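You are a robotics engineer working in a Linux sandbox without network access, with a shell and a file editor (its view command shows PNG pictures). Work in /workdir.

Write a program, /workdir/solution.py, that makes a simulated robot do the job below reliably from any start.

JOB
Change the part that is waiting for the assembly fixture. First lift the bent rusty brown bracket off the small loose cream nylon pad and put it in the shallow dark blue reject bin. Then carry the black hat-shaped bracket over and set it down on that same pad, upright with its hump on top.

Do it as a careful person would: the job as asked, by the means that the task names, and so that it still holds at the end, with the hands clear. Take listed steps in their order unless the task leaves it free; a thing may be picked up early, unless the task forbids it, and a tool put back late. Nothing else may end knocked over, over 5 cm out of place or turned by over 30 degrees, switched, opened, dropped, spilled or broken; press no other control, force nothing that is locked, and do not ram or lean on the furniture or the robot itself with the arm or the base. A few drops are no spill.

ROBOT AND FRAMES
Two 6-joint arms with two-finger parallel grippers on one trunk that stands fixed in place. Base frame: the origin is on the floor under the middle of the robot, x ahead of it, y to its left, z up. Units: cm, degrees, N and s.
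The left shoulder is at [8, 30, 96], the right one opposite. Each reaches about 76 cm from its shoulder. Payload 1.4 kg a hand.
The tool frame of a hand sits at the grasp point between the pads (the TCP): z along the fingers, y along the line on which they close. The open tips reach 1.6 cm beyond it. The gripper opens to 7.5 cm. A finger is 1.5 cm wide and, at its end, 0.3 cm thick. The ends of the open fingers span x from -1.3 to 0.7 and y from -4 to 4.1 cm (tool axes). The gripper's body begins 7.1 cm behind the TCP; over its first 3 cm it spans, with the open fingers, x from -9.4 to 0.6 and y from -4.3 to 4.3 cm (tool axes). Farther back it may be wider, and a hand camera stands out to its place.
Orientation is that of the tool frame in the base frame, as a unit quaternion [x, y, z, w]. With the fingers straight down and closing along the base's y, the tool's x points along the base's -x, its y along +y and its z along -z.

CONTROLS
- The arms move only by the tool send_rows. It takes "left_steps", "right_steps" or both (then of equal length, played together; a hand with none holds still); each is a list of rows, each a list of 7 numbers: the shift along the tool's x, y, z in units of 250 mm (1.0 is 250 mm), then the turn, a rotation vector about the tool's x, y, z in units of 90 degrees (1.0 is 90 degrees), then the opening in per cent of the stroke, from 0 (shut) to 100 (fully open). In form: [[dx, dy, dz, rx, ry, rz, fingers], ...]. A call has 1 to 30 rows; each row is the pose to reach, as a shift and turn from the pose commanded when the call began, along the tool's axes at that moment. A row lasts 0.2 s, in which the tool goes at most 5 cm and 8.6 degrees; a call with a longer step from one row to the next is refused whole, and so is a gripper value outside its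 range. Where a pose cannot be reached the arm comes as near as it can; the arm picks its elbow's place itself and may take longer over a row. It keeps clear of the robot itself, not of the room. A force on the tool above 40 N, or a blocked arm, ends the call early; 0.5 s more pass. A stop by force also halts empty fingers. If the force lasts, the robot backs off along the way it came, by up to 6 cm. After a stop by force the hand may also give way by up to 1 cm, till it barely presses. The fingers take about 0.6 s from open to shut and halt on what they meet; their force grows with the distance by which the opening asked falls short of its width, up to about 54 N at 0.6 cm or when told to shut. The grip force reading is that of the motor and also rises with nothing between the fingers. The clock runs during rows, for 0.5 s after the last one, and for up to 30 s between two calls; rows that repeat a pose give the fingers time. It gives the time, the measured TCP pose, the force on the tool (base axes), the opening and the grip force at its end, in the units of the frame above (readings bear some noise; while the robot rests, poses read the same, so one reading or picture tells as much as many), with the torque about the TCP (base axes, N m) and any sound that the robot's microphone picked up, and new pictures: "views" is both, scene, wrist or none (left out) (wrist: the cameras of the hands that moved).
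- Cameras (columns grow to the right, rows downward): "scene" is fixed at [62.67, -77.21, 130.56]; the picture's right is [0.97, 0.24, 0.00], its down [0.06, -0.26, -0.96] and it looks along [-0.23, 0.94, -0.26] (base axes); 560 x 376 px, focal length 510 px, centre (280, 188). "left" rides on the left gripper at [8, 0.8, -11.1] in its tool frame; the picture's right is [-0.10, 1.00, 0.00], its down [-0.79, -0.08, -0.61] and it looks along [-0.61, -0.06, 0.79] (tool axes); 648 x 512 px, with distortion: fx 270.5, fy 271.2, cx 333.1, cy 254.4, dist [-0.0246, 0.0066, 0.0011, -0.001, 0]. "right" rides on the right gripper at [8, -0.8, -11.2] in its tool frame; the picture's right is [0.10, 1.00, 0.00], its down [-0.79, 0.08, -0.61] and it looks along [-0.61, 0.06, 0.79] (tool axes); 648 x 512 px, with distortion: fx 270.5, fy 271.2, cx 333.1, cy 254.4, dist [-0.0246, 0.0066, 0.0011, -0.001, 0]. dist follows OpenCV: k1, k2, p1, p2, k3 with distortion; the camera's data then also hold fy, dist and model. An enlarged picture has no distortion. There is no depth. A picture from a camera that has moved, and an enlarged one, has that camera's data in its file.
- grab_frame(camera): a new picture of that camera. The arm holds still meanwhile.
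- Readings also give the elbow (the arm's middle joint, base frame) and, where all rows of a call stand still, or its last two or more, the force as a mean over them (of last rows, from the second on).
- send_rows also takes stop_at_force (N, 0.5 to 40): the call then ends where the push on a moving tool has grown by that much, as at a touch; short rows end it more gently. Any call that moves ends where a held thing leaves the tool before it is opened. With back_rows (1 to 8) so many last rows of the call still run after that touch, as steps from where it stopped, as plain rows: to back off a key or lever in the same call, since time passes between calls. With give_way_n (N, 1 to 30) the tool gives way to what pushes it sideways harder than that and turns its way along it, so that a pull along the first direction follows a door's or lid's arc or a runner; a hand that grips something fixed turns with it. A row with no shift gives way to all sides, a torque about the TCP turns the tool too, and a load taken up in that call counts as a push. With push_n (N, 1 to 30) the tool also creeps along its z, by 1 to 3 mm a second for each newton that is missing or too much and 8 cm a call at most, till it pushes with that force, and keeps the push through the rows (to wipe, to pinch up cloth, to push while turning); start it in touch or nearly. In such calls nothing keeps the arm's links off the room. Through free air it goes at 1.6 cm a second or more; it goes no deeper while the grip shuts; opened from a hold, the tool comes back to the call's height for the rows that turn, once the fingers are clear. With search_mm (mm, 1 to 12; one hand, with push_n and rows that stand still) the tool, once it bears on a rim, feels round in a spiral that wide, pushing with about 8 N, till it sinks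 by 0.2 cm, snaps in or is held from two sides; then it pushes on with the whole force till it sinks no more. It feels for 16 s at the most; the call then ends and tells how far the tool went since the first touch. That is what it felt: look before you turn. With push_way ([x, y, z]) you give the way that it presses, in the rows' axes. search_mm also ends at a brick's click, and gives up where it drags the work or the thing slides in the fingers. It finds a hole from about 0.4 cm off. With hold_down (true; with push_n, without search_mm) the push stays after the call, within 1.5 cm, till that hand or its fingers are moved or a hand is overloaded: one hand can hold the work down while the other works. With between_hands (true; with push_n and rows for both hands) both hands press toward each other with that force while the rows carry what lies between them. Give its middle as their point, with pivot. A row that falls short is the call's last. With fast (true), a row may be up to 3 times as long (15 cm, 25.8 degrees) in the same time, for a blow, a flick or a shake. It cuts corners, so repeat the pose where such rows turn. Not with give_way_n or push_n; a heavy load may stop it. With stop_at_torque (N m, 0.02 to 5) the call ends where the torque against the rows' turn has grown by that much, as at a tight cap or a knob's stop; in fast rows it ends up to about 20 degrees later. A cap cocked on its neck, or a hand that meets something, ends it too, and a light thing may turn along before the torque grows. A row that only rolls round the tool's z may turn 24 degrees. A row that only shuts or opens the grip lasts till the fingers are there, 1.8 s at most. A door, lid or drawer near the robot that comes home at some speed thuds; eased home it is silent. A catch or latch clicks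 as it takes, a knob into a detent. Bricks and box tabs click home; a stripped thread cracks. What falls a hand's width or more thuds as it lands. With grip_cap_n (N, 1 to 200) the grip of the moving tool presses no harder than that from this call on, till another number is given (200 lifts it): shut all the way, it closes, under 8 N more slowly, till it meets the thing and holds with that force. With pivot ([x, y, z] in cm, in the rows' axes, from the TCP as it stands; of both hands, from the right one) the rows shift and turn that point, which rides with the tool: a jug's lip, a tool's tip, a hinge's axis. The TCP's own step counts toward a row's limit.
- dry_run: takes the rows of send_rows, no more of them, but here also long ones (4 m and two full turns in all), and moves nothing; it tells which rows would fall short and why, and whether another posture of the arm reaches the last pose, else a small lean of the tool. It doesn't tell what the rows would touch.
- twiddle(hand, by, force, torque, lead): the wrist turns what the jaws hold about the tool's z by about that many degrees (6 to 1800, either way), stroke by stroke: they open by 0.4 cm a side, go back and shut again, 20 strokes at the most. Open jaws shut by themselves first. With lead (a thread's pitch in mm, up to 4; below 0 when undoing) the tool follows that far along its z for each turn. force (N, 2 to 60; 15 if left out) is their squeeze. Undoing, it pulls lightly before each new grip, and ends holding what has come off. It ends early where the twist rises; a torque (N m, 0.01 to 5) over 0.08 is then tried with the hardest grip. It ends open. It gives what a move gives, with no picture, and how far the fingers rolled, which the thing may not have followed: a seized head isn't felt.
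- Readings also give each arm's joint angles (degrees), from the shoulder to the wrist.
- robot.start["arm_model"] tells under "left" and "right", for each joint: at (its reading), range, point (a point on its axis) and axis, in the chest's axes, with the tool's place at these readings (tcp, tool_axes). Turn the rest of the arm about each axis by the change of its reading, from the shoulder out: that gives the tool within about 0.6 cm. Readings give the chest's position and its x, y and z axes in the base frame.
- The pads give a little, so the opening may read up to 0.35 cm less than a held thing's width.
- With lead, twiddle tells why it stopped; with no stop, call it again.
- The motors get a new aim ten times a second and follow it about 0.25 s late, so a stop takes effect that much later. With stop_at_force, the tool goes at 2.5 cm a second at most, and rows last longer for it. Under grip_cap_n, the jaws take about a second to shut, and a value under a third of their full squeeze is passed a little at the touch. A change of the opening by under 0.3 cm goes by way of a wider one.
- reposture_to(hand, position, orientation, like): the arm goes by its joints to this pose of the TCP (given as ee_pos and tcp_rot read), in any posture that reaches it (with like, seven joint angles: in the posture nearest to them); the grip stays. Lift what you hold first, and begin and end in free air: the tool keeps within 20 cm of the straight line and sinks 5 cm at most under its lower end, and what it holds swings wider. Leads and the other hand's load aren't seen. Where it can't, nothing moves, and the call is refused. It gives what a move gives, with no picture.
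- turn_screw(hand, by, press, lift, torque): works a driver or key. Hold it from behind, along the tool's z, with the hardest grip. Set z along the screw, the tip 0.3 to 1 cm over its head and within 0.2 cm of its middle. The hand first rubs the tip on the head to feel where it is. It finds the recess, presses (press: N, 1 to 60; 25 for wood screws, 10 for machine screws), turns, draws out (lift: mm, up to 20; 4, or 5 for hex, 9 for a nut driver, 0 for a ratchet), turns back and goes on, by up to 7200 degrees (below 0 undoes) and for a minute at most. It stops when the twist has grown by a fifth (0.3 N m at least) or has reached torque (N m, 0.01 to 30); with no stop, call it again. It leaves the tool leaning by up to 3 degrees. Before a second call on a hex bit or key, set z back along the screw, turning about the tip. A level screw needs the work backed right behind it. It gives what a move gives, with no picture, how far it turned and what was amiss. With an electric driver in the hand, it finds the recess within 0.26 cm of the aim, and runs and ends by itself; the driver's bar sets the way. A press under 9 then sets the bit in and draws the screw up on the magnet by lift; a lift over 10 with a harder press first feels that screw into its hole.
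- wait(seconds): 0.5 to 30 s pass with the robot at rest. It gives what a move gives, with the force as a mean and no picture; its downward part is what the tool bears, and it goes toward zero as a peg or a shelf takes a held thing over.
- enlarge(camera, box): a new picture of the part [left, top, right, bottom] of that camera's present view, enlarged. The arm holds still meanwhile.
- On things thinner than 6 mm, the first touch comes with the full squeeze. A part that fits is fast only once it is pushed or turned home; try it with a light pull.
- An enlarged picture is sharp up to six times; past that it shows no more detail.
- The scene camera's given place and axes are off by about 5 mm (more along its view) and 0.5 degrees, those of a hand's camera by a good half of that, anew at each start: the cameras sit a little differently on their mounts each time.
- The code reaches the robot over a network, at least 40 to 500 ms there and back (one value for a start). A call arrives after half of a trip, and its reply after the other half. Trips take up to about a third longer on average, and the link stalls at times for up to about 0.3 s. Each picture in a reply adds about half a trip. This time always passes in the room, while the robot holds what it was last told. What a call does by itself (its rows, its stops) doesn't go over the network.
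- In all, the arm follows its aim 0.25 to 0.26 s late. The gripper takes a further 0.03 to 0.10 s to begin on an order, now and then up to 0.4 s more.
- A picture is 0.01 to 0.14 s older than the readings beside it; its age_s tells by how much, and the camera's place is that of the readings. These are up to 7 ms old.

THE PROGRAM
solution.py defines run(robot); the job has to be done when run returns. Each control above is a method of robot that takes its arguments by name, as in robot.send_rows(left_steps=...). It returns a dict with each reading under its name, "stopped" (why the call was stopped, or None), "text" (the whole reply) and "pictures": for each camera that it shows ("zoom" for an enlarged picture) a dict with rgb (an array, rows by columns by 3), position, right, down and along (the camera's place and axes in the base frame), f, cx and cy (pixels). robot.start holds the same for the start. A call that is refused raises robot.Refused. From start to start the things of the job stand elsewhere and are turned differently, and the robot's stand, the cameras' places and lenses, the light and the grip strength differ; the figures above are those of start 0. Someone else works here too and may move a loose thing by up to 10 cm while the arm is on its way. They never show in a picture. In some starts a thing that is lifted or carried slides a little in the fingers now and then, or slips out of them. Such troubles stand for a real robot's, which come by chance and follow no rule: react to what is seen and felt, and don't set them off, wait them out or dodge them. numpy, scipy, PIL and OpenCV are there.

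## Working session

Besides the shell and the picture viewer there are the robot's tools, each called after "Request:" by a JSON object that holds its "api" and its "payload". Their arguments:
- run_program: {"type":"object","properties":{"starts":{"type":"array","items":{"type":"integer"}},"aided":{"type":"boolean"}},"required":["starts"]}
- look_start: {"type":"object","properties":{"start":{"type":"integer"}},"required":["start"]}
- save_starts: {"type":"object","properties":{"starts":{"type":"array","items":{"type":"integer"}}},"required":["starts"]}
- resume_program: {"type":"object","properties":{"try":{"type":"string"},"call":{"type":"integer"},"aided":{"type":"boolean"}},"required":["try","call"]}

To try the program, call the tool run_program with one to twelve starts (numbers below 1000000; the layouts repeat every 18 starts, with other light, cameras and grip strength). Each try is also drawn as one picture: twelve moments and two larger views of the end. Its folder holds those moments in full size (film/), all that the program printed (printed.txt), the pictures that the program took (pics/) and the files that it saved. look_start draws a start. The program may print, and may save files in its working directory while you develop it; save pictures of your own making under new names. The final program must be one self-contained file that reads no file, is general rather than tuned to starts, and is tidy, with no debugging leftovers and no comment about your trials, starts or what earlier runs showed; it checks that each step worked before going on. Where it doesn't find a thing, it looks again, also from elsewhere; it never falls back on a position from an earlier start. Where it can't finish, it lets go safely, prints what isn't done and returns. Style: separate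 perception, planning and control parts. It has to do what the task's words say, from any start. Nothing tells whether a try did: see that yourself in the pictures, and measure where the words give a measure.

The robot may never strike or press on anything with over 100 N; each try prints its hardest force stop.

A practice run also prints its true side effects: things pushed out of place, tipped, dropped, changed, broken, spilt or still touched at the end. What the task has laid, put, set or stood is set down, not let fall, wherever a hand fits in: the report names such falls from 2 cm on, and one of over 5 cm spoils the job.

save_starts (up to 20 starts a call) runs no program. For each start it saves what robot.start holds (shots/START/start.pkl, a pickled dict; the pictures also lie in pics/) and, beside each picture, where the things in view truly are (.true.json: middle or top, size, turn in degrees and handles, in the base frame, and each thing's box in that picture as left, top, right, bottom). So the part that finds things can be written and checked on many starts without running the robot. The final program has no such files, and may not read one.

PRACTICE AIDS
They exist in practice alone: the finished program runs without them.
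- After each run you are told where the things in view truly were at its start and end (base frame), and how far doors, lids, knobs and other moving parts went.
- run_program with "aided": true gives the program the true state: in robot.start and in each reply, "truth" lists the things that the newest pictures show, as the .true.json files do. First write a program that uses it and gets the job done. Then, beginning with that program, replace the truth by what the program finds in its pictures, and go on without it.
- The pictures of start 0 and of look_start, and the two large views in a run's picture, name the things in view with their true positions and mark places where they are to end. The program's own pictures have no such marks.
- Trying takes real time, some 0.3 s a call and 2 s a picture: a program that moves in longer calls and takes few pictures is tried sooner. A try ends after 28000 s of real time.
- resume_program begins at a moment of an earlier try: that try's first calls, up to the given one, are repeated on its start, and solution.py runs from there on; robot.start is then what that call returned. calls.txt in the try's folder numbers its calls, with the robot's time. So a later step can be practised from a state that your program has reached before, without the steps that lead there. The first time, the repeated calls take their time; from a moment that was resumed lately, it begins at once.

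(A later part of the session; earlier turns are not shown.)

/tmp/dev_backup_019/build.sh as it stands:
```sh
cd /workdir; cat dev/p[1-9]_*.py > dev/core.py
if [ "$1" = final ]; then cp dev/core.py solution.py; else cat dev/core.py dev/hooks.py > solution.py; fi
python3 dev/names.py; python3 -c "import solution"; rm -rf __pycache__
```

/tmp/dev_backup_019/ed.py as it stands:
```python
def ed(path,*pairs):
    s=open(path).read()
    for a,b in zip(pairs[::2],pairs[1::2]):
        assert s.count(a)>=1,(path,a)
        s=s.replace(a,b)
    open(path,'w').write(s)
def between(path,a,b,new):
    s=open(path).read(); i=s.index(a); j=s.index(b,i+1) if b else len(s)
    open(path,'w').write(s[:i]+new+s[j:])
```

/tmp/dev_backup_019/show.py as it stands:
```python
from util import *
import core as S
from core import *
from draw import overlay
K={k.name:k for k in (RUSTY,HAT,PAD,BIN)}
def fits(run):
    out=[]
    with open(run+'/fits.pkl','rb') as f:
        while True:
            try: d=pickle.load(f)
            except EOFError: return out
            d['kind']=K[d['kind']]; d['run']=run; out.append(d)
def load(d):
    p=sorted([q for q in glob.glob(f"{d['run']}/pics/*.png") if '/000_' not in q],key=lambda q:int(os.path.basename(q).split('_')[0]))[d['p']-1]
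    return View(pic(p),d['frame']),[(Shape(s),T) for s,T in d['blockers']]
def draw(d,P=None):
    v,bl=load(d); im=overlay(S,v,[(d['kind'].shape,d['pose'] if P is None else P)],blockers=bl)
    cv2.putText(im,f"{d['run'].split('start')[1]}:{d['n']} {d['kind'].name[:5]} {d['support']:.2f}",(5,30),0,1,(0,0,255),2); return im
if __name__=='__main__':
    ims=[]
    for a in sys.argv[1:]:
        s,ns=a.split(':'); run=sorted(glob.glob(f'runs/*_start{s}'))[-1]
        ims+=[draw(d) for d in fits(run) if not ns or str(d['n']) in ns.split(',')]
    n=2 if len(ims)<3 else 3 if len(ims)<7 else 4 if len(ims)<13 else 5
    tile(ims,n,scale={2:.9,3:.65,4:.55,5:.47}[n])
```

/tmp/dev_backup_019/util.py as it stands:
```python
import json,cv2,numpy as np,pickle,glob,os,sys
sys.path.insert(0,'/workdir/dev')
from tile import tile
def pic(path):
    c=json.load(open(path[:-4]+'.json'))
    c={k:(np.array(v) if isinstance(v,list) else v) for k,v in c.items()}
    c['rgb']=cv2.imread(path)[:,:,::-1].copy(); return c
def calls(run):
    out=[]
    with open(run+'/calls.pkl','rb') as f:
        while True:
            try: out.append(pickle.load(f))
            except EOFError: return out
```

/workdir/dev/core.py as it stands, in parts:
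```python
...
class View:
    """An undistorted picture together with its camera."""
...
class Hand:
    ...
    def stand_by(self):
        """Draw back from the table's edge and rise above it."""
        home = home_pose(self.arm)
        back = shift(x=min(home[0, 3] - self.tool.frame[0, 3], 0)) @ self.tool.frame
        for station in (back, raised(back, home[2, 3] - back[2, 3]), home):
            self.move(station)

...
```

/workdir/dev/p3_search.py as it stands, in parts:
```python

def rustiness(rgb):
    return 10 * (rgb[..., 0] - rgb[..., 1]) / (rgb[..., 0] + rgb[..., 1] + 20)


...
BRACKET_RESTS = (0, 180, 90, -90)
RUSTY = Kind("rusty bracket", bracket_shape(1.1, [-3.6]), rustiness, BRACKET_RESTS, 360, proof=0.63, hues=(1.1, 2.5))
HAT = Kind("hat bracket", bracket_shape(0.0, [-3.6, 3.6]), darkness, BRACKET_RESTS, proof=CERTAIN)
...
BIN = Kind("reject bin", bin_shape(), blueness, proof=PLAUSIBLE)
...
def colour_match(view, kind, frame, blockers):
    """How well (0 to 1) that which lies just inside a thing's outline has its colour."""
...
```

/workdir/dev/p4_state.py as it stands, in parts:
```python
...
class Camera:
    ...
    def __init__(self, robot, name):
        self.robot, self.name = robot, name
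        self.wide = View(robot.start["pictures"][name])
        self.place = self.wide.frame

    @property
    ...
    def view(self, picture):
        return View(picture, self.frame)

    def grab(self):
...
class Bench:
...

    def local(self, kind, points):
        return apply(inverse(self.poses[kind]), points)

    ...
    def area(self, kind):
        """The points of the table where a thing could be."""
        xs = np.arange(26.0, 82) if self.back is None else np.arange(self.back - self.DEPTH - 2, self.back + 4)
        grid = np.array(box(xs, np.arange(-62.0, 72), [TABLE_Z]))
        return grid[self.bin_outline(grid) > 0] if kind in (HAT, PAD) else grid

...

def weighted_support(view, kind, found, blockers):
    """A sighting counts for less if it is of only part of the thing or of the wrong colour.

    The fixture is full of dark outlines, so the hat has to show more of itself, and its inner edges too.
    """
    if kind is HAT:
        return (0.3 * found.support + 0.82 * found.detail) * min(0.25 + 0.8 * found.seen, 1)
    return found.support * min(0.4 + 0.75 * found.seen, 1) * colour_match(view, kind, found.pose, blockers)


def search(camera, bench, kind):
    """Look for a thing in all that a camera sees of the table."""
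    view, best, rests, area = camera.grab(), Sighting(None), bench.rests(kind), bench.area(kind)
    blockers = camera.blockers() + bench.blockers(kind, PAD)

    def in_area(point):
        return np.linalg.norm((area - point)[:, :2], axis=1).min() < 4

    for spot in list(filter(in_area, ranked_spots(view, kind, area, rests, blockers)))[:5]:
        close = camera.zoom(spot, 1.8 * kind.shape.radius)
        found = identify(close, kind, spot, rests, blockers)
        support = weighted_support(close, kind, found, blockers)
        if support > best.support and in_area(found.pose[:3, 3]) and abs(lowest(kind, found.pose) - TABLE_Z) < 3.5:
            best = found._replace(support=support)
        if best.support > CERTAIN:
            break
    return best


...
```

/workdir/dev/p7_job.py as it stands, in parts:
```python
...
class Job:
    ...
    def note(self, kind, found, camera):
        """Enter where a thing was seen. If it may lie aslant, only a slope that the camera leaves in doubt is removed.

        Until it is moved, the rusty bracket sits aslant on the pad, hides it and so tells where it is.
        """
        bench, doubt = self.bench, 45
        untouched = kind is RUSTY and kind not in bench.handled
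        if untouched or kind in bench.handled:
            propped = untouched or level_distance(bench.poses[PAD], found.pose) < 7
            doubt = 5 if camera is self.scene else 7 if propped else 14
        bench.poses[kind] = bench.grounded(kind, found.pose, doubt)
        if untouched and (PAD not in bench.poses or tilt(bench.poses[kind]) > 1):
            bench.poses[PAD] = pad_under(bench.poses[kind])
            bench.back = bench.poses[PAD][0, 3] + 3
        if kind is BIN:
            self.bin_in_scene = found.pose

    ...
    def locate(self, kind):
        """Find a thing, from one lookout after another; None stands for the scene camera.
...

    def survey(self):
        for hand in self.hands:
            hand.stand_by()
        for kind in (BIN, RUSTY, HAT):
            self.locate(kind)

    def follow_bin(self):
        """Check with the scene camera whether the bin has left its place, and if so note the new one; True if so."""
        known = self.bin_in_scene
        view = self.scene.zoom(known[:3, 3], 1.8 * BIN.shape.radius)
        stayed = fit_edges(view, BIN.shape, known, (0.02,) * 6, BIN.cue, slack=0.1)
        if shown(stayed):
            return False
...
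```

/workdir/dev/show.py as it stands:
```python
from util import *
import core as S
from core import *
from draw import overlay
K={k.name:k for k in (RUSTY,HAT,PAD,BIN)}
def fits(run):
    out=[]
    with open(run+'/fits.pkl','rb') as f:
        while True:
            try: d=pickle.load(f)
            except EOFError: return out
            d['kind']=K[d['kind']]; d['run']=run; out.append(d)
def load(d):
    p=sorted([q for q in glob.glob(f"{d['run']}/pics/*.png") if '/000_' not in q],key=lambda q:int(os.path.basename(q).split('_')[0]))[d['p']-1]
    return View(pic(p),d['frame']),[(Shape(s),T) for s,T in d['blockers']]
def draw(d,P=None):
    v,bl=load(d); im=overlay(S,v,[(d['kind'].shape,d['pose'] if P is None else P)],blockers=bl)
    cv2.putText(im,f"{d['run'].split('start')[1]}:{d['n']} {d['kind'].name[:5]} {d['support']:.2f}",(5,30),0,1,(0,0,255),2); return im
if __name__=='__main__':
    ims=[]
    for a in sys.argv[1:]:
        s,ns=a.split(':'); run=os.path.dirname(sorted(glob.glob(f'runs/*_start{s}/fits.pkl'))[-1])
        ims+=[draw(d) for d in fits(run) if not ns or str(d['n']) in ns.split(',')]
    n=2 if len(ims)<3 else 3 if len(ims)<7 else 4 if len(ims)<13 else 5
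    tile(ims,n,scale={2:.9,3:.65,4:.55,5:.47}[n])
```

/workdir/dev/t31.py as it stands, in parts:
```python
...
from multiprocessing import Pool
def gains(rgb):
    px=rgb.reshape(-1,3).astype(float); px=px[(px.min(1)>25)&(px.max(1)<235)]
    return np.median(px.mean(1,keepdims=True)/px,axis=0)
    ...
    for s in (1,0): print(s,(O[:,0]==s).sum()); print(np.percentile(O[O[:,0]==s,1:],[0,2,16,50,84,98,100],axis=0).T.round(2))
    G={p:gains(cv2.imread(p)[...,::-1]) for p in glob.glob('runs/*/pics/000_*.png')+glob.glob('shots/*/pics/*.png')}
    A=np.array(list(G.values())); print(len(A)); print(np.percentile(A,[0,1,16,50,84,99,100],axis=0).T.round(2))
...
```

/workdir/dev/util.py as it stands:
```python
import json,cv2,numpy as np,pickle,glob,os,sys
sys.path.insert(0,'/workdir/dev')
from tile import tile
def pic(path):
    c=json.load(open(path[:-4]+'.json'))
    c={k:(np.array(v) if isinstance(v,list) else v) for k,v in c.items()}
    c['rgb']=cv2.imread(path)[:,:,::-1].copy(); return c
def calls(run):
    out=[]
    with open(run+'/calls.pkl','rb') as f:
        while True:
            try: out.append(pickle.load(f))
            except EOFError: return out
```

View /workdir/dev/t.png

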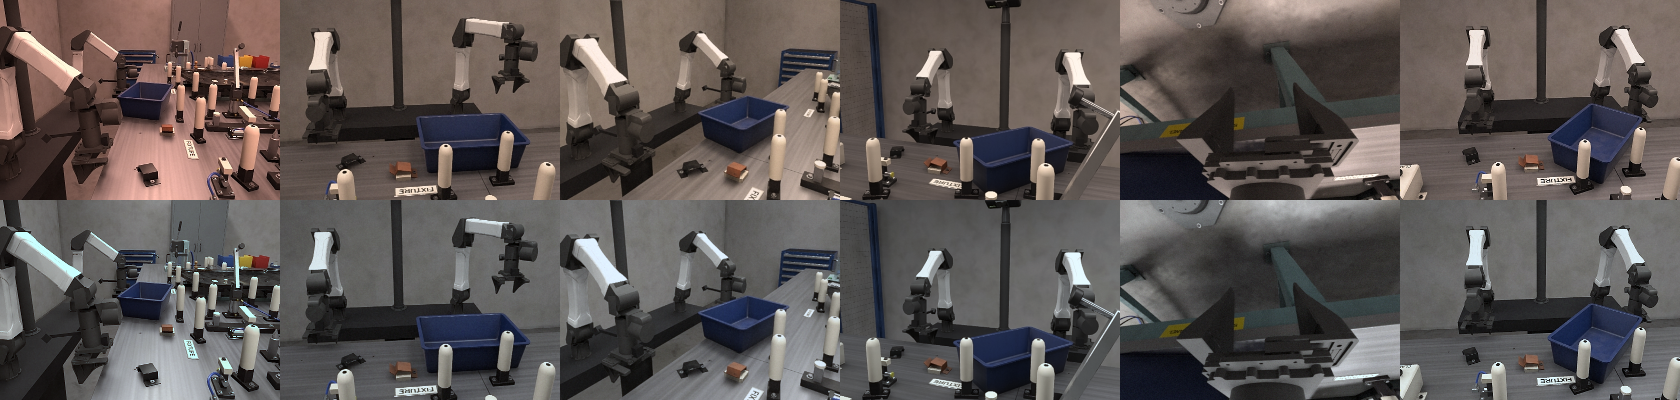

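```bash
cd /workdir && python3 - <<'E'
import sys; sys.path.insert(0,'dev')
from ed import *
ed('dev/p3_search.py','hues=(1.1, 2.5))','hues=(1.2, 2.3))',
'''def rustiness(rgb):''','''def white_balance(rgb):
    """Gains that take a camera's colour cast out of its pictures; most of the room is grey."""
    pixels = rgb[(rgb.max(-1) > np.percentile(rgb, 25)) & (rgb.max(-1) <= np.percentile(rgb, 90))] + 1.0
    return np.median(pixels.mean(1, keepdims=True) / pixels, axis=0) if len(pixels) else np.ones(3)


def rustiness(rgb):''')
ed('dev/p4_state.py',
'''        self.place = self.wide.frame
''','''        self.place, self.gains = self.wide.frame, white_balance(self.wide.rgb)
''',
'''        return View(picture, self.frame)
''','''        return View({**picture, "rgb": picture["rgb"] * self.gains}, self.frame)
''',
'''        xs = np.arange(26.0, 82) if self.back is None else np.arange(self.back - self.DEPTH - 2, self.back + 4)
''','''        anywhere = self.back is None or self.untouched(kind)
        xs = np.arange(26.0, 82) if anywhere else np.arange(self.back - self.DEPTH - 2, self.back + 4)
''',
'''    def local(self, kind, points):''','''    def untouched(self, kind):
        """Whether this is the rusty bracket before it is first taken up: the thing from which the pad is known."""
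        return kind is RUSTY and kind not in self.handled

    def local(self, kind, points):''')
between('dev/p4_state.py','def weighted_support','def search(','''def weighted_support(view, kind, found, blockers):
    """A sighting counts for less if it is of only part of the thing or of the wrong colour.

    The room is full of outlines like a bracket's, so more of that has to show, and of the hat its inner edges too.
    """
    support = 0.3 * found.support + 0.82 * found.detail if kind is HAT else found.support
    share = (0.25 if kind in (RUSTY, HAT) else 0.38) + 0.8 * found.seen
    return support * min(share, 1) * colour_match(view, kind, found.pose, blockers)


''')
ed('dev/p7_job.py',
'''        bench, doubt = self.bench, 45
        untouched = kind is RUSTY and kind not in bench.handled
''','''        bench, untouched, doubt = self.bench, self.bench.untouched(kind), 45
''',
'''    def survey(self):
        for hand in self.hands:
            hand.stand_by()
        for kind in (BIN, RUSTY, HAT):
            self.locate(kind)
''','''    def survey(self):
        """Find all the things. The rusty bracket tells where to seek the hat, so it is checked if that fails."""
        for hand in self.hands:
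            hand.stand_by()
        self.locate(BIN)
        self.locate(RUSTY)
        try:
            self.locate(HAT)
        except GiveUp:
            self.locate(RUSTY)
            self.locate(HAT)
''')
E
sh dev/build.sh
sed -i 's/^def gains(rgb):/def gains(rgb):\n    return white_balance(cv2.GaussianBlur(np.ascontiguousarray(rgb,np.float32),(0,0),.9))/' dev/t31.py; python3 dev/t31.py | grep -v runs
```

```text
1 120
[[ 1.25  1.33  1.54  1.75  1.9   2.07  2.09]
 [ 1.36  1.42  1.49  1.55  1.6   1.66  1.73]
 [-0.29 -0.22 -0.03  0.18  0.33  0.5   0.55]
 [-0.1  -0.08 -0.06 -0.03  0.    0.07  0.11]]
0 102
[[ 1.44  1.48  1.58  1.78  1.98  2.27  2.33]
 [ 1.47  1.54  1.57  1.6   1.63  1.97  1.99]
 [-0.39 -0.34 -0.03  0.16  0.29  0.49  0.54]
 [-0.42 -0.28 -0.06 -0.03 -0.01  0.02  0.04]]
762
[[0.8  0.9  0.94 0.97 1.01 1.06 1.07]
 [0.98 0.99 1.   1.01 1.02 1.03 1.09]
 [0.92 0.94 0.98 1.02 1.05 1.1  1.21]]
[ 1.88939303 -0.08104628 -0.06628848  0.60480776]
```

Request:
{"api": "save_starts", "payload": {"starts": [1000,1001,1002,1003,1004,1005,1006,1007,1008,1009,1010,1011,1012,1013,1014,1015,1016,1017,1018,1019]}}

```text
shots/1000: start.pkl, pics/000_scene.true.json, pics/000_right.true.json, pics/000_left.true.json
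shots/1001: start.pkl, pics/000_scene.true.json, pics/000_right.true.json, pics/000_left.true.json
shots/1002: start.pkl, pics/000_scene.true.json, pics/000_right.true.json, pics/000_left.true.json
shots/1003: start.pkl, pics/000_scene.true.json, pics/000_right.true.json, pics/000_left.true.json
shots/1004: start.pkl, pics/000_scene.true.json, pics/000_right.true.json, pics/000_left.true.json
shots/1005: start.pkl, pics/000_scene.true.json, pics/000_right.true.json, pics/000_left.true.json
shots/1006: start.pkl, pics/000_scene.true.json, pics/000_right.true.json, pics/000_left.true.json
shots/1007: start.pkl, pics/000_scene.true.json, pics/000_right.true.json, pics/000_left.true.json
shots/1008: start.pkl, pics/000_scene.true.json, pics/000_right.true.json, pics/000_left.true.json
shots/1009: start.pkl, pics/000_scene.true.json, pics/000_right.true.json, pics/000_left.true.json
shots/1010: start.pkl, pics/000_scene.true.json, pics/000_right.true.json, pics/000_left.true.json
shots/1011: start.pkl, pics/000_scene.true.json, pics/000_right.true.json, pics/000_left.true.json
shots/1012: start.pkl, pics/000_scene.true.json, pics/000_right.true.json, pics/000_left.true.json
shots/1013: start.pkl, pics/000_scene.true.json, pics/000_right.true.json, pics/000_left.true.json
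shots/1014: start.pkl, pics/000_scene.true.json, pics/000_right.true.json, pics/000_left.true.json
shots/1015: start.pkl, pics/000_scene.true.json, pics/000_right.true.json, pics/000_left.true.json
shots/1016: start.pkl, pics/000_scene.true.json, pics/000_right.true.json, pics/000_left.true.json
shots/1017: start.pkl, pics/000_scene.true.json, pics/000_right.true.json, pics/000_left.true.json
shots/1018: start.pkl, pics/000_scene.true.json, pics/000_right.true.json, pics/000_left.true.json
shots/1019: start.pkl, pics/000_scene.true.json, pics/000_right.true.json, pics/000_left.true.json
```

Request:
{"api": "save_starts", "payload": {"starts": [1020,1021,1022,1023,1024,1025,1026,1027,1028,1029,1030,1031,1032,1033,1034,1035,1036,1037,1038,1039]}}

```text
shots/1020: start.pkl, pics/000_scene.true.json, pics/000_right.true.json, pics/000_left.true.json
shots/1021: start.pkl, pics/000_scene.true.json, pics/000_right.true.json, pics/000_left.true.json
shots/1022: start.pkl, pics/000_scene.true.json, pics/000_right.true.json, pics/000_left.true.json
shots/1023: start.pkl, pics/000_scene.true.json, pics/000_right.true.json, pics/000_left.true.json
shots/1024: start.pkl, pics/000_scene.true.json, pics/000_right.true.json, pics/000_left.true.json
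shots/1025: start.pkl, pics/000_scene.true.json, pics/000_right.true.json, pics/000_left.true.json
shots/1026: start.pkl, pics/000_scene.true.json, pics/000_right.true.json, pics/000_left.true.json
shots/1027: start.pkl, pics/000_scene.true.json, pics/000_right.true.json, pics/000_left.true.json
shots/1028: start.pkl, pics/000_scene.true.json, pics/000_right.true.json, pics/000_left.true.json
shots/1029: start.pkl, pics/000_scene.true.json, pics/000_right.true.json, pics/000_left.true.json
shots/1030: start.pkl, pics/000_scene.true.json, pics/000_right.true.json, pics/000_left.true.json
shots/1031: start.pkl, pics/000_scene.true.json, pics/000_right.true.json, pics/000_left.true.json
shots/1032: start.pkl, pics/000_scene.true.json, pics/000_right.true.json, pics/000_left.true.json
shots/1033: start.pkl, pics/000_scene.true.json, pics/000_right.true.json, pics/000_left.true.json
shots/1034: start.pkl, pics/000_scene.true.json, pics/000_right.true.json, pics/000_left.true.json
shots/1035: start.pkl, pics/000_scene.true.json, pics/000_right.true.json, pics/000_left.true.json
shots/1036: start.pkl, pics/000_scene.true.json, pics/000_right.true.json, pics/000_left.true.json
shots/1037: start.pkl, pics/000_scene.true.json, pics/000_right.true.json, pics/000_left.true.json
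shots/1038: start.pkl, pics/000_scene.true.json, pics/000_right.true.json, pics/000_left.true.json
shots/1039: start.pkl, pics/000_scene.true.json, pics/000_right.true.json, pics/000_left.true.json
```

Request:
{"api": "save_starts", "payload": {"starts": [1040,1041,1042,1043,1044,1045,1046,1047,1048,1049,1050,1051,1052,1053,1054,1055,1056,1057,1058,1059]}}

```text
shots/1040: start.pkl, pics/000_scene.true.json, pics/000_right.true.json, pics/000_left.true.json
shots/1041: start.pkl, pics/000_scene.true.json, pics/000_right.true.json, pics/000_left.true.json
shots/1042: start.pkl, pics/000_scene.true.json, pics/000_right.true.json, pics/000_left.true.json
shots/1043: start.pkl, pics/000_scene.true.json, pics/000_right.true.json, pics/000_left.true.json
shots/1044: start.pkl, pics/000_scene.true.json, pics/000_right.true.json, pics/000_left.true.json
shots/1045: start.pkl, pics/000_scene.true.json, pics/000_right.true.json, pics/000_left.true.json
shots/1046: start.pkl, pics/000_scene.true.json, pics/000_right.true.json, pics/000_left.true.json
shots/1047: start.pkl, pics/000_scene.true.json, pics/000_right.true.json, pics/000_left.true.json
shots/1048: start.pkl, pics/000_scene.true.json, pics/000_right.true.json, pics/000_left.true.json
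shots/1049: start.pkl, pics/000_scene.true.json, pics/000_right.true.json, pics/000_left.true.json
shots/1050: start.pkl, pics/000_scene.true.json, pics/000_right.true.json, pics/000_left.true.json
shots/1051: start.pkl, pics/000_scene.true.json, pics/000_right.true.json, pics/000_left.true.json
shots/1052: start.pkl, pics/000_scene.true.json, pics/000_right.true.json, pics/000_left.true.json
shots/1053: start.pkl, pics/000_scene.true.json, pics/000_right.true.json, pics/000_left.true.json
shots/1054: start.pkl, pics/000_scene.true.json, pics/000_right.true.json, pics/000_left.true.json
shots/1055: start.pkl, pics/000_scene.true.json, pics/000_right.true.json, pics/000_left.true.json
shots/1056: start.pkl, pics/000_scene.true.json, pics/000_right.true.json, pics/000_left.true.json
shots/1057: start.pkl, pics/000_scene.true.json, pics/000_right.true.json, pics/000_left.true.json
shots/1058: start.pkl, pics/000_scene.true.json, pics/000_right.true.json, pics/000_left.true.json
shots/1059: start.pkl, pics/000_scene.true.json, pics/000_right.true.json, pics/000_left.true.json
```

Request:
{"api": "save_starts", "payload": {"starts": [1060,1061,1062,1063,1064,1065,1066,1067,1068,1069,1070,1071,1072,1073,1074,1075,1076,1077,1078,1079]}}

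```text
shots/1060: start.pkl, pics/000_scene.true.json, pics/000_right.true.json, pics/000_left.true.json
shots/1061: start.pkl, pics/000_scene.true.json, pics/000_right.true.json, pics/000_left.true.json
shots/1062: start.pkl, pics/000_scene.true.json, pics/000_right.true.json, pics/000_left.true.json
shots/1063: start.pkl, pics/000_scene.true.json, pics/000_right.true.json, pics/000_left.true.json
shots/1064: start.pkl, pics/000_scene.true.json, pics/000_right.true.json, pics/000_left.true.json
shots/1065: start.pkl, pics/000_scene.true.json, pics/000_right.true.json, pics/000_left.true.json
shots/1066: start.pkl, pics/000_scene.true.json, pics/000_right.true.json, pics/000_left.true.json
shots/1067: start.pkl, pics/000_scene.true.json, pics/000_right.true.json, pics/000_left.true.json
shots/1068: start.pkl, pics/000_scene.true.json, pics/000_right.true.json, pics/000_left.true.json
shots/1069: start.pkl, pics/000_scene.true.json, pics/000_right.true.json, pics/000_left.true.json
shots/1070: start.pkl, pics/000_scene.true.json, pics/000_right.true.json, pics/000_left.true.json
shots/1071: start.pkl, pics/000_scene.true.json, pics/000_right.true.json, pics/000_left.true.json
shots/1072: start.pkl, pics/000_scene.true.json, pics/000_right.true.json, pics/000_left.true.json
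shots/1073: start.pkl, pics/000_scene.true.json, pics/000_right.true.json, pics/000_left.true.json
shots/1074: start.pkl, pics/000_scene.true.json, pics/000_right.true.json, pics/000_left.true.json
shots/1075: start.pkl, pics/000_scene.true.json, pics/000_right.true.json, pics/000_left.true.json
shots/1076: start.pkl, pics/000_scene.true.json, pics/000_right.true.json, pics/000_left.true.json
shots/1077: start.pkl, pics/000_scene.true.json, pics/000_right.true.json, pics/000_left.true.json
shots/1078: start.pkl, pics/000_scene.true.json, pics/000_right.true.json, pics/000_left.true.json
shots/1079: start.pkl, pics/000_scene.true.json, pics/000_right.true.json, pics/000_left.true.json
```

```bash
cd /workdir && cat > dev/t32.py <<'E'
from show import *
import re
D={}
for p in glob.glob('runs/*/pics/000_*.png')+glob.glob('shots/*/pics/000_*.png'):
    m=re.search(r'(?:start|shots/)(\d+)',p); cam=p.split('_')[-1][:-4]
    if not m or (int(m[1]),cam) in D or cam not in('scene','left','right'): continue
    im=cv2.imread(p); g=cv2.cvtColor(im,cv2.COLOR_BGR2GRAY).astype(np.float32)
    w=white_balance(cv2.GaussianBlur(im[...,::-1].astype(np.float32),(0,0),.9))
    a,b=[np.hypot(*np.gradient(cv2.GaussianBlur(g,(0,0),s))) for s in (.6,2)]; k=a>np.percentile(a,99)
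    D[int(m[1]),cam]=(p,np.ptp(np.log(w)),g.mean(),np.mean(np.minimum(np.abs(g-cv2.medianBlur(g,3)),8))/g.mean()*100,np.median(a[k]/b[k]),(g>250).mean()*100)
print(len(D)); rows=[]
for grp in (('scene',),('left','right')):
    Ks=[k for k in D if k[1] in grp]; row=[]
    for i,name,signs in ((1,'cast',(-1,)),(2,'bright',(1,-1)),(3,'noise',(-1,)),(4,'sharp',(1,)),(5,'clipped',(-1,))):
        for s in signs:
            L=sorted(Ks,key=lambda k:s*D[k][i]); print(grp[0],name,'median %.2f'%D[L[len(L)//2]][i],' '.join(f'{k[0]}{k[1][0]}:{D[k][i]:.2f}' for k in L[:5]))
            im=cv2.resize(cv2.imread(D[L[0]][0]),(280,200),interpolation=cv2.INTER_AREA); cv2.putText(im,f'{name} {L[0][0]}',(4,16),0,.55,(0,255,255),1); row.append(im)
    rows.append(np.hstack(row))
cv2.imwrite('dev/t.png',np.vstack(rows))
E
python3 dev/t32.py
```

```text
804
scene cast median 0.06 400s:0.41 2s:0.24 1074s:0.24 332s:0.24 1011s:0.22
scene bright median 95.19 1074s:56.50 4s:70.70 1073s:70.93 305s:73.10 329s:74.20
scene bright median 95.11 225s:138.43 1010s:123.36 137s:117.61 228s:117.48 1030s:116.81
scene noise median 1.31 27s:3.19 117s:2.60 405s:2.58 1017s:2.40 1073s:2.32
scene sharp median 2.70 1028s:2.29 409s:2.29 243s:2.30 313s:2.31 334s:2.33
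scene clipped median 0.66 225s:5.94 1010s:4.17 126s:3.07 1030s:3.00 216s:2.80
left cast median 0.06 1071l:0.26 1012r:0.23 1073l:0.20 326l:0.20 274l:0.19
left bright median 71.73 1048l:46.60 130l:46.86 116r:51.93 316l:52.02 253r:54.06
left bright median 71.72 1004r:104.81 4l:99.72 1006r:97.26 8r:95.51 311r:94.33
left noise median 1.03 25l:2.30 220r:2.24 116r:2.23 232r:2.22 1076l:2.16
left sharp median 2.18 1013l:1.68 1043r:1.69 263r:1.71 104r:1.71 1026r:1.74
left clipped median 0.01 410l:3.98 106l:2.32 6l:1.89 1004l:1.85 1004r:1.52
```

View /workdir/dev/t.png

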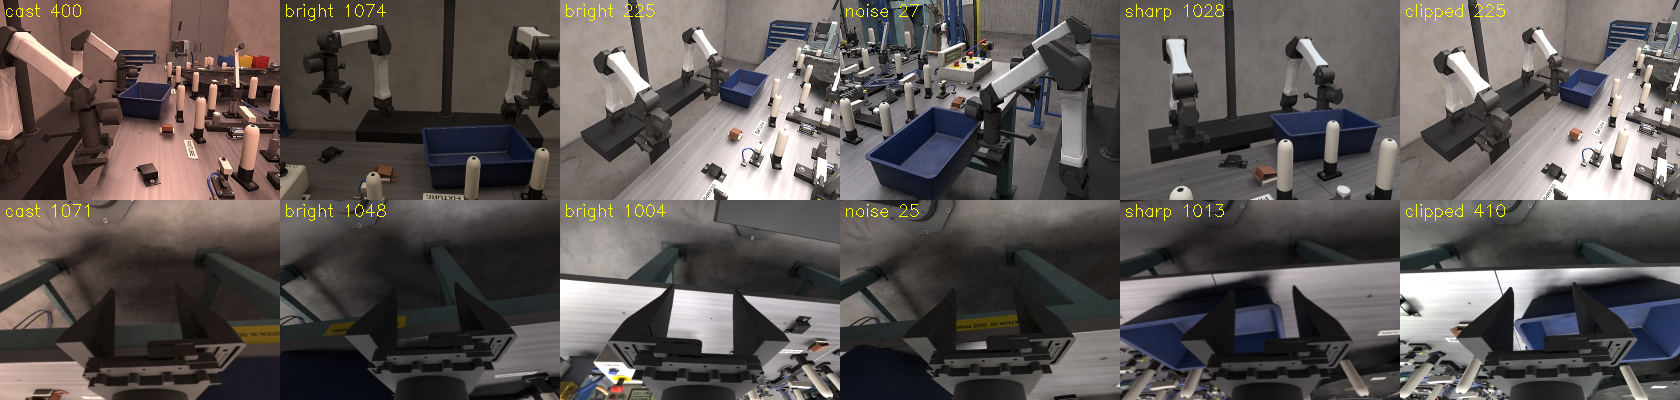

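Request:
{"api": "run_program", "payload": {"starts": [400,1074,1071,1073,1010,1004,1048,1013,1028,1012,1006,1043]}}

```text
start 400: the program ran to its end; ended at 282 s after 157 calls; force stops 0; side effects: none; picture: runs/044_start400/film.png
truly, at the start (base frame, cm): bent rusty bracket middle [58.0, -5.0, 91.9], turned -90.0 degrees; blue reject bin middle [49.2, 24.0, 95.0], turned 167.0 degrees; black hat bracket middle [51.0, -32.8, 91.1], turned -68.0 degrees; spare nylon rest pad middle [58.0, -5.2, 90.7], turned -90.0 degrees
truly, at the end (base frame, cm): bent rusty bracket middle [49.6, 28.5, 91.5], turned 76.0 degrees; blue reject bin middle [49.2, 24.0, 95.0], turned 167.0 degrees; black hat bracket middle [58.7, -5.2, 92.5], turned 29.0 degrees; spare nylon rest pad middle [58.0, -5.3, 90.7], turned -90.0 degrees
truly, parts that move: front left clamp arm turns from 0 (shut) to 115 (open) degrees: 115 at the start, 115 to 115 on the way, 115 at the end; fixture clamp switch turns from 0 (shut) to 90 (open) degrees: 0 at the start, 0 to 0 on the way, 0 at the end; main switch turns from 0 (shut) to 90 (open) degrees: 90 at the start, 90 to 90 on the way, 90 at the end; gun test button slides from 0 (shut) to 4 (open) mm: -0 at the start, -0 to -0 on the way, -0 at the end
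Looking again: the rusty bracket has slipped.
Done: the rusty bracket is in the reject bin and the hat bracket stands on the pad.

start 1074: the program ran to its end; ended at 209 s after 132 calls; force stops 0; side effects: none; picture: runs/044_start1074/film.png
truly, at the start (base frame, cm): bent rusty bracket middle [53.0, -21.1, 91.9], turned -90.0 degrees; blue reject bin middle [46.7, 8.5, 95.0], turned 8.0 degrees; black hat bracket middle [42.3, -43.7, 91.1], turned -27.0 degrees; spare nylon rest pad middle [53.0, -21.3, 90.7], turned -90.0 degrees; fixture clamp switch middle [63.3, -49.0, 98.8], turned to 0.0 degrees (shut 0.0, open 90.0)
truly, at the end (base frame, cm): bent rusty bracket middle [47.4, 13.1, 91.5], turned 79.0 degrees; blue reject bin middle [46.7, 8.5, 95.0], turned 8.0 degrees; black hat bracket middle [53.0, -21.1, 92.5], turned -24.0 degrees; spare nylon rest pad middle [52.9, -21.4, 90.7], turned -90.0 degrees; fixture clamp switch middle [63.3, -49.0, 98.8], turned to 0.0 degrees (shut 0.0, open 90.0)
truly, parts that move: fixture clamp switch turns from 0 (shut) to 90 (open) degrees: 0 at the start, 0 to 0 on the way, 0 at the end; front right clamp arm turns from 0 (shut) to 115 (open) degrees: 115 at the start, 115 to 115 on the way, 115 at the end; reset button slides from 0 (shut) to 4 (open) mm: -0 at the start, -0 to -0 on the way, -0 at the end; main switch turns from 0 (shut) to 90 (open) degrees: 90 at the start, 90 to 90 on the way, 90 at the end; gun test button slides from 0 (shut) to 4 (open) mm: -0 at the start, -0 to -0 on the way, -0 at the end; far clamp switch turns from 0 (shut) to 90 (open) degrees: 90 at the start, 90 to 90 on the way, 90 at the end; emergency stop button slides from 0 (shut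) to 8 (open) mm: 0 at the start, 0 to 0 on the way, 0 at the end
Looking again: the hat bracket is not where it was.
Done: the rusty bracket is in the reject bin and the hat bracket stands on the pad.

start 1071: the program ran to its end; ended at 343 s after 178 calls; force stops 0; side effects: none; picture: runs/044_start1071/film.png
truly, at the start (base frame, cm): bent rusty bracket middle [63.0, -4.4, 91.9], turned -90.0 degrees; blue reject bin middle [50.3, 35.3, 95.0], turned -179.0 degrees; black hat bracket middle [64.7, -27.5, 91.1], turned 0.0 degrees; spare nylon rest pad middle [63.0, -4.6, 90.7], turned -90.0 degrees
truly, at the end (base frame, cm): bent rusty bracket middle [51.3, 40.2, 91.5], turned 74.0 degrees; blue reject bin middle [50.3, 35.3, 95.0], turned -179.0 degrees; black hat bracket middle [62.7, -4.9, 92.5], turned 33.0 degrees; spare nylon rest pad middle [62.8, -5.0, 90.7], turned -90.0 degrees
truly, parts that move: front right clamp arm turns from 0 (shut) to 115 (open) degrees: 115 at the start, 115 to 115 on the way, 115 at the end; fixture clamp switch turns from 0 (shut) to 90 (open) degrees: 0 at the start, 0 to 0 on the way, 0 at the end; far clamp switch turns from 0 (shut) to 90 (open) degrees: 90 at the start, 90 to 90 on the way, 90 at the end; main switch turns from 0 (shut) to 90 (open) degrees: 90 at the start, 90 to 90 on the way, 90 at the end
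Looking again: the rusty bracket is not where it was.
Done: the rusty bracket is in the reject bin and the hat bracket stands on the pad.

start 1073: the program ran to its end; ended at 383 s after 185 calls; force stops 0; side effects: none; picture: runs/044_start1073/film.png
truly, at the start (base frame, cm): bent rusty bracket middle [58.0, 0.3, 91.9], turned -90.0 degrees; blue reject bin middle [46.7, 33.6, 95.0], turned 3.0 degrees; black hat bracket middle [48.3, -14.0, 91.1], turned -62.0 degrees; spare nylon rest pad middle [58.0, 0.1, 90.7], turned -90.0 degrees
truly, at the end (base frame, cm): bent rusty bracket middle [47.2, 29.2, 91.5], turned 111.0 degrees; blue reject bin middle [46.7, 33.6, 95.0], turned 3.0 degrees; black hat bracket middle [58.1, 0.1, 92.5], turned -36.0 degrees; spare nylon rest pad middle [57.9, 0.3, 90.7], turned -89.0 degrees
truly, parts that move: front left clamp arm turns from 0 (shut) to 115 (open) degrees: 115 at the start, 115 to 115 on the way, 115 at the end; fixture clamp switch turns from 0 (shut) to 90 (open) degrees: 0 at the start, 0 to 0 on the way, 0 at the end
Looking again: the rusty bracket has slipped.
Looking again: the rusty bracket has slipped.
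Done: the rusty bracket is in the reject bin and the hat bracket stands on the pad.

start 1010: the program ran to its end; ended at 245 s after 120 calls; force stops 0; side effects: none; picture: runs/044_start1010/film.png
truly, at the start (base frame, cm): bent rusty bracket middle [63.0, -13.3, 91.9], turned -90.0 degrees; blue reject bin middle [52.7, 15.2, 95.0], turned -11.0 degrees; black hat bracket middle [50.6, -19.0, 91.1], turned 58.0 degrees; spare nylon rest pad middle [63.0, -13.5, 90.7], turned -90.0 degrees
truly, at the end (base frame, cm): bent rusty bracket middle [53.2, 10.4, 91.5], turned -83.0 degrees; blue reject bin middle [52.7, 15.2, 95.0], turned -11.0 degrees; black hat bracket middle [63.1, -13.7, 92.5], turned 38.0 degrees; spare nylon rest pad middle [62.9, -13.8, 90.7], turned -88.0 degrees
truly, parts that move: front left clamp arm turns from 0 (shut) to 115 (open) degrees: 115 at the start, 115 to 115 on the way, 115 at the end
Done: the rusty bracket is in the reject bin and the hat bracket stands on the pad.

start 1004: the program ran to its end; ended at 176 s after 106 calls; force stops 0; side effects: none; picture: runs/044_start1004/film.png
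truly, at the start (base frame, cm): bent rusty bracket middle [53.0, 5.0, 91.9], turned -90.0 degrees; blue reject bin middle [46.8, 42.8, 95.0], turned -169.0 degrees; black hat bracket middle [42.7, -10.8, 91.1], turned 177.0 degrees; spare nylon rest pad middle [53.0, 4.8, 90.7], turned -90.0 degrees
truly, at the end (base frame, cm): bent rusty bracket middle [46.3, 38.2, 91.5], turned 101.0 degrees; blue reject bin middle [46.8, 42.8, 95.0], turned -169.0 degrees; black hat bracket middle [53.3, 4.8, 92.5], turned 148.0 degrees; spare nylon rest pad middle [52.9, 4.9, 90.7], turned -90.0 degrees; fixture clamp switch middle [63.3, -49.0, 98.8], turned to 0.0 degrees (shut 0.0, open 90.0)
truly, parts that move: front left clamp arm turns from 0 (shut) to 115 (open) degrees: 115 at the start, 115 to 115 on the way, 115 at the end; fixture clamp switch turns from 0 (shut) to 90 (open) degrees: 0 at the start, 0 to 0 on the way, 0 at the end
Done: the rusty bracket is in the reject bin and the hat bracket stands on the pad.

start 1048: the program ran to its end; ended at 341 s after 182 calls; force stops 0; side effects: none; picture: runs/044_start1048/film.png
truly, at the start (base frame, cm): bent rusty bracket middle [58.0, -5.0, 91.9], turned -90.0 degrees; blue reject bin middle [49.2, 24.0, 95.0], turned 167.0 degrees; black hat bracket middle [51.0, -32.8, 91.1], turned -68.0 degrees; spare nylon rest pad middle [58.0, -5.2, 90.7], turned -90.0 degrees
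truly, at the end (base frame, cm): bent rusty bracket middle [49.6, 28.6, 91.5], turned 75.0 degrees; blue reject bin middle [49.0, 24.4, 95.0], turned 166.0 degrees; black hat bracket middle [58.5, -5.3, 92.5], turned 37.0 degrees; spare nylon rest pad middle [57.9, -5.3, 90.7], turned -90.0 degrees
truly, parts that move: front left clamp arm turns from 0 (shut) to 115 (open) degrees: 115 at the start, 115 to 115 on the way, 115 at the end; fixture clamp switch turns from 0 (shut) to 90 (open) degrees: 0 at the start, 0 to 0 on the way, 0 at the end; main switch turns from 0 (shut) to 90 (open) degrees: 90 at the start, 90 to 90 on the way, 90 at the end
Looking again: the rusty bracket is not where it was.
Looking again: the left hand has met something.
Looking again: the left hand has met something.
Looking again: the left hand did not get through (it fell short).
Done: the rusty bracket is in the reject bin and the hat bracket stands on the pad.

start 1013: the program ran to its end; ended at 213 s after 117 calls; force stops 0; side effects: none; picture: runs/044_start1013/film.png
truly, at the start (base frame, cm): bent rusty bracket middle [53.0, -7.3, 91.9], turned -90.0 degrees; blue reject bin middle [47.5, 17.0, 95.0], turned 7.0 degrees; black hat bracket middle [41.9, -16.5, 91.1], turned -96.0 degrees; spare nylon rest pad middle [53.0, -7.5, 90.7], turned -90.0 degrees; fixture clamp switch middle [63.3, -49.0, 98.8], turned to 0.0 degrees (shut 0.0, open 90.0)
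truly, at the end (base frame, cm): blue reject bin middle [47.5, 17.0, 95.0], turned 7.0 degrees; black hat bracket middle [53.4, -7.4, 92.5], turned -144.0 degrees; spare nylon rest pad middle [52.9, -7.8, 90.7], turned -90.0 degrees; fixture clamp switch middle [63.3, -49.0, 98.8], turned to 0.0 degrees (shut 0.0, open 90.0)
truly, parts that move: fixture clamp switch turns from 0 (shut) to 90 (open) degrees: 0 at the start, 0 to 0 on the way, 0 at the end; reset button slides from 0 (shut) to 4 (open) mm: -0 at the start, -0 to -0 on the way, -0 at the end; far clamp switch turns from 0 (shut) to 90 (open) degrees: 90 at the start, 90 to 90 on the way, 90 at the end; front right clamp arm turns from 0 (shut) to 115 (open) degrees: 115 at the start, 115 to 115 on the way, 115 at the end; main switch turns from 0 (shut) to 90 (open) degrees: 90 at the start, 90 to 90 on the way, 90 at the end; front left clamp arm turns from 0 (shut) to 115 (open) degrees: 115 at the start, 115 to 115 on the way, 115 at the end
Done: the rusty bracket is in the reject bin and the hat bracket stands on the pad.

start 1028: the program ran to its end; ended at 399 s after 184 calls; force stops 0; side effects: none; picture: runs/044_start1028/film.png
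truly, at the start (base frame, cm): bent rusty bracket middle [63.0, -13.3, 91.9], turned -90.0 degrees; blue reject bin middle [52.7, 15.2, 95.0], turned -11.0 degrees; black hat bracket middle [50.6, -19.0, 91.1], turned 58.0 degrees; spare nylon rest pad middle [63.0, -13.5, 90.7], turned -90.0 degrees
truly, at the end (base frame, cm): bent rusty bracket middle [52.9, 10.5, 91.5], turned -84.0 degrees; blue reject bin middle [52.7, 15.2, 95.0], turned -11.0 degrees; black hat bracket middle [62.9, -13.4, 92.5], turned 35.0 degrees; spare nylon rest pad middle [62.9, -13.6, 90.7], turned -91.0 degrees
Looking again: the rusty bracket is not where it was.
Looking again: the rusty bracket is not where it was.
Done: the rusty bracket is in the reject bin and the hat bracket stands on the pad.

start 1012: the program ran to its end; ended at 244 s after 135 calls; force stops 0; side effects: none; picture: runs/044_start1012/film.png
truly, at the start (base frame, cm): bent rusty bracket middle [58.0, -5.0, 91.9], turned -90.0 degrees; blue reject bin middle [49.2, 24.0, 95.0], turned 167.0 degrees; black hat bracket middle [51.0, -32.8, 91.1], turned -68.0 degrees; spare nylon rest pad middle [58.0, -5.2, 90.7], turned -90.0 degrees
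truly, at the end (base frame, cm): bent rusty bracket middle [52.5, 27.7, 91.5], turned 58.0 degrees; blue reject bin middle [49.2, 24.0, 95.0], turned 167.0 degrees; black hat bracket middle [58.7, -5.2, 92.5], turned 36.0 degrees; spare nylon rest pad middle [57.9, -5.6, 90.7], turned -90.0 degrees
truly, parts that move: front left clamp arm turns from 0 (shut) to 115 (open) degrees: 115 at the start, 115 to 115 on the way, 115 at the end; fixture clamp switch turns from 0 (shut) to 90 (open) degrees: 0 at the start, 0 to 0 on the way, 0 at the end; main switch turns from 0 (shut) to 90 (open) degrees: 90 at the start, 90 to 90 on the way, 90 at the end; gun test button slides from 0 (shut) to 4 (open) mm: -0 at the start, -0 to -0 on the way, -0 at the end; front right clamp arm turns from 0 (shut) to 115 (open) degrees: 115 at the start, 115 to 115 on the way, 115 at the end; far clamp switch turns from 0 (shut) to 90 (open) degrees: 90 at the start, 90 to 90 on the way, 90 at the end
Done: the rusty bracket is in the reject bin and the hat bracket stands on the pad.

start 1006: the program ran to its end; ended at 183 s after 110 calls; force stops 0; side effects: none; picture: runs/044_start1006/film.png
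truly, at the start (base frame, cm): bent rusty bracket middle [53.0, -7.2, 91.9], turned -90.0 degrees; blue reject bin middle [43.4, 24.4, 95.0], turned 8.0 degrees; black hat bracket middle [36.3, -19.8, 91.1], turned -14.0 degrees; spare nylon rest pad middle [53.0, -7.4, 90.7], turned -90.0 degrees
truly, at the end (base frame, cm): bent rusty bracket middle [42.9, 29.1, 91.5], turned 79.0 degrees; blue reject bin middle [43.4, 24.4, 95.0], turned 8.0 degrees; black hat bracket middle [52.9, -7.2, 92.5], turned -20.0 degrees; spare nylon rest pad middle [53.0, -7.4, 90.7], turned -90.0 degrees
truly, parts that move: fixture clamp switch turns from 0 (shut) to 90 (open) degrees: 0 at the start, 0 to 0 on the way, 0 at the end
Done: the rusty bracket is in the reject bin and the hat bracket stands on the pad.

start 1043: the program ran to its end; ended at 258 s after 128 calls; force stops 0; side effects: none; picture: runs/044_start1043/film.png
truly, at the start (base frame, cm): bent rusty bracket middle [68.0, -16.6, 91.9], turned -90.0 degrees; blue reject bin middle [57.8, 16.2, 95.0], turned 178.0 degrees; black hat bracket middle [59.8, -30.9, 91.1], turned 113.0 degrees; spare nylon rest pad middle [68.0, -16.8, 90.7], turned -90.0 degrees
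truly, at the end (base frame, cm): bent rusty bracket middle [60.2, 12.0, 91.5], turned -74.0 degrees; blue reject bin middle [57.8, 16.2, 95.0], turned 178.0 degrees; black hat bracket middle [67.9, -17.7, 92.5], turned -161.0 degrees; spare nylon rest pad middle [67.9, -17.3, 90.7], turned -91.0 degrees
truly, parts that move: fixture clamp switch turns from 0 (shut) to 90 (open) degrees: 0 at the start, 0 to 0 on the way, 0 at the end; front right clamp arm turns from 0 (shut) to 115 (open) degrees: 115 at the start, 115 to 115 on the way, 115 at the end; gun test button slides from 0 (shut) to 4 (open) mm: -0 at the start, -0 to -0 on the way, -0 at the end; far clamp switch turns from 0 (shut) to 90 (open) degrees: 90 at the start, 90 to 90 on the way, 90 at the end
Done: the rusty bracket is in the reject bin and the hat bracket stands on the pad.
```

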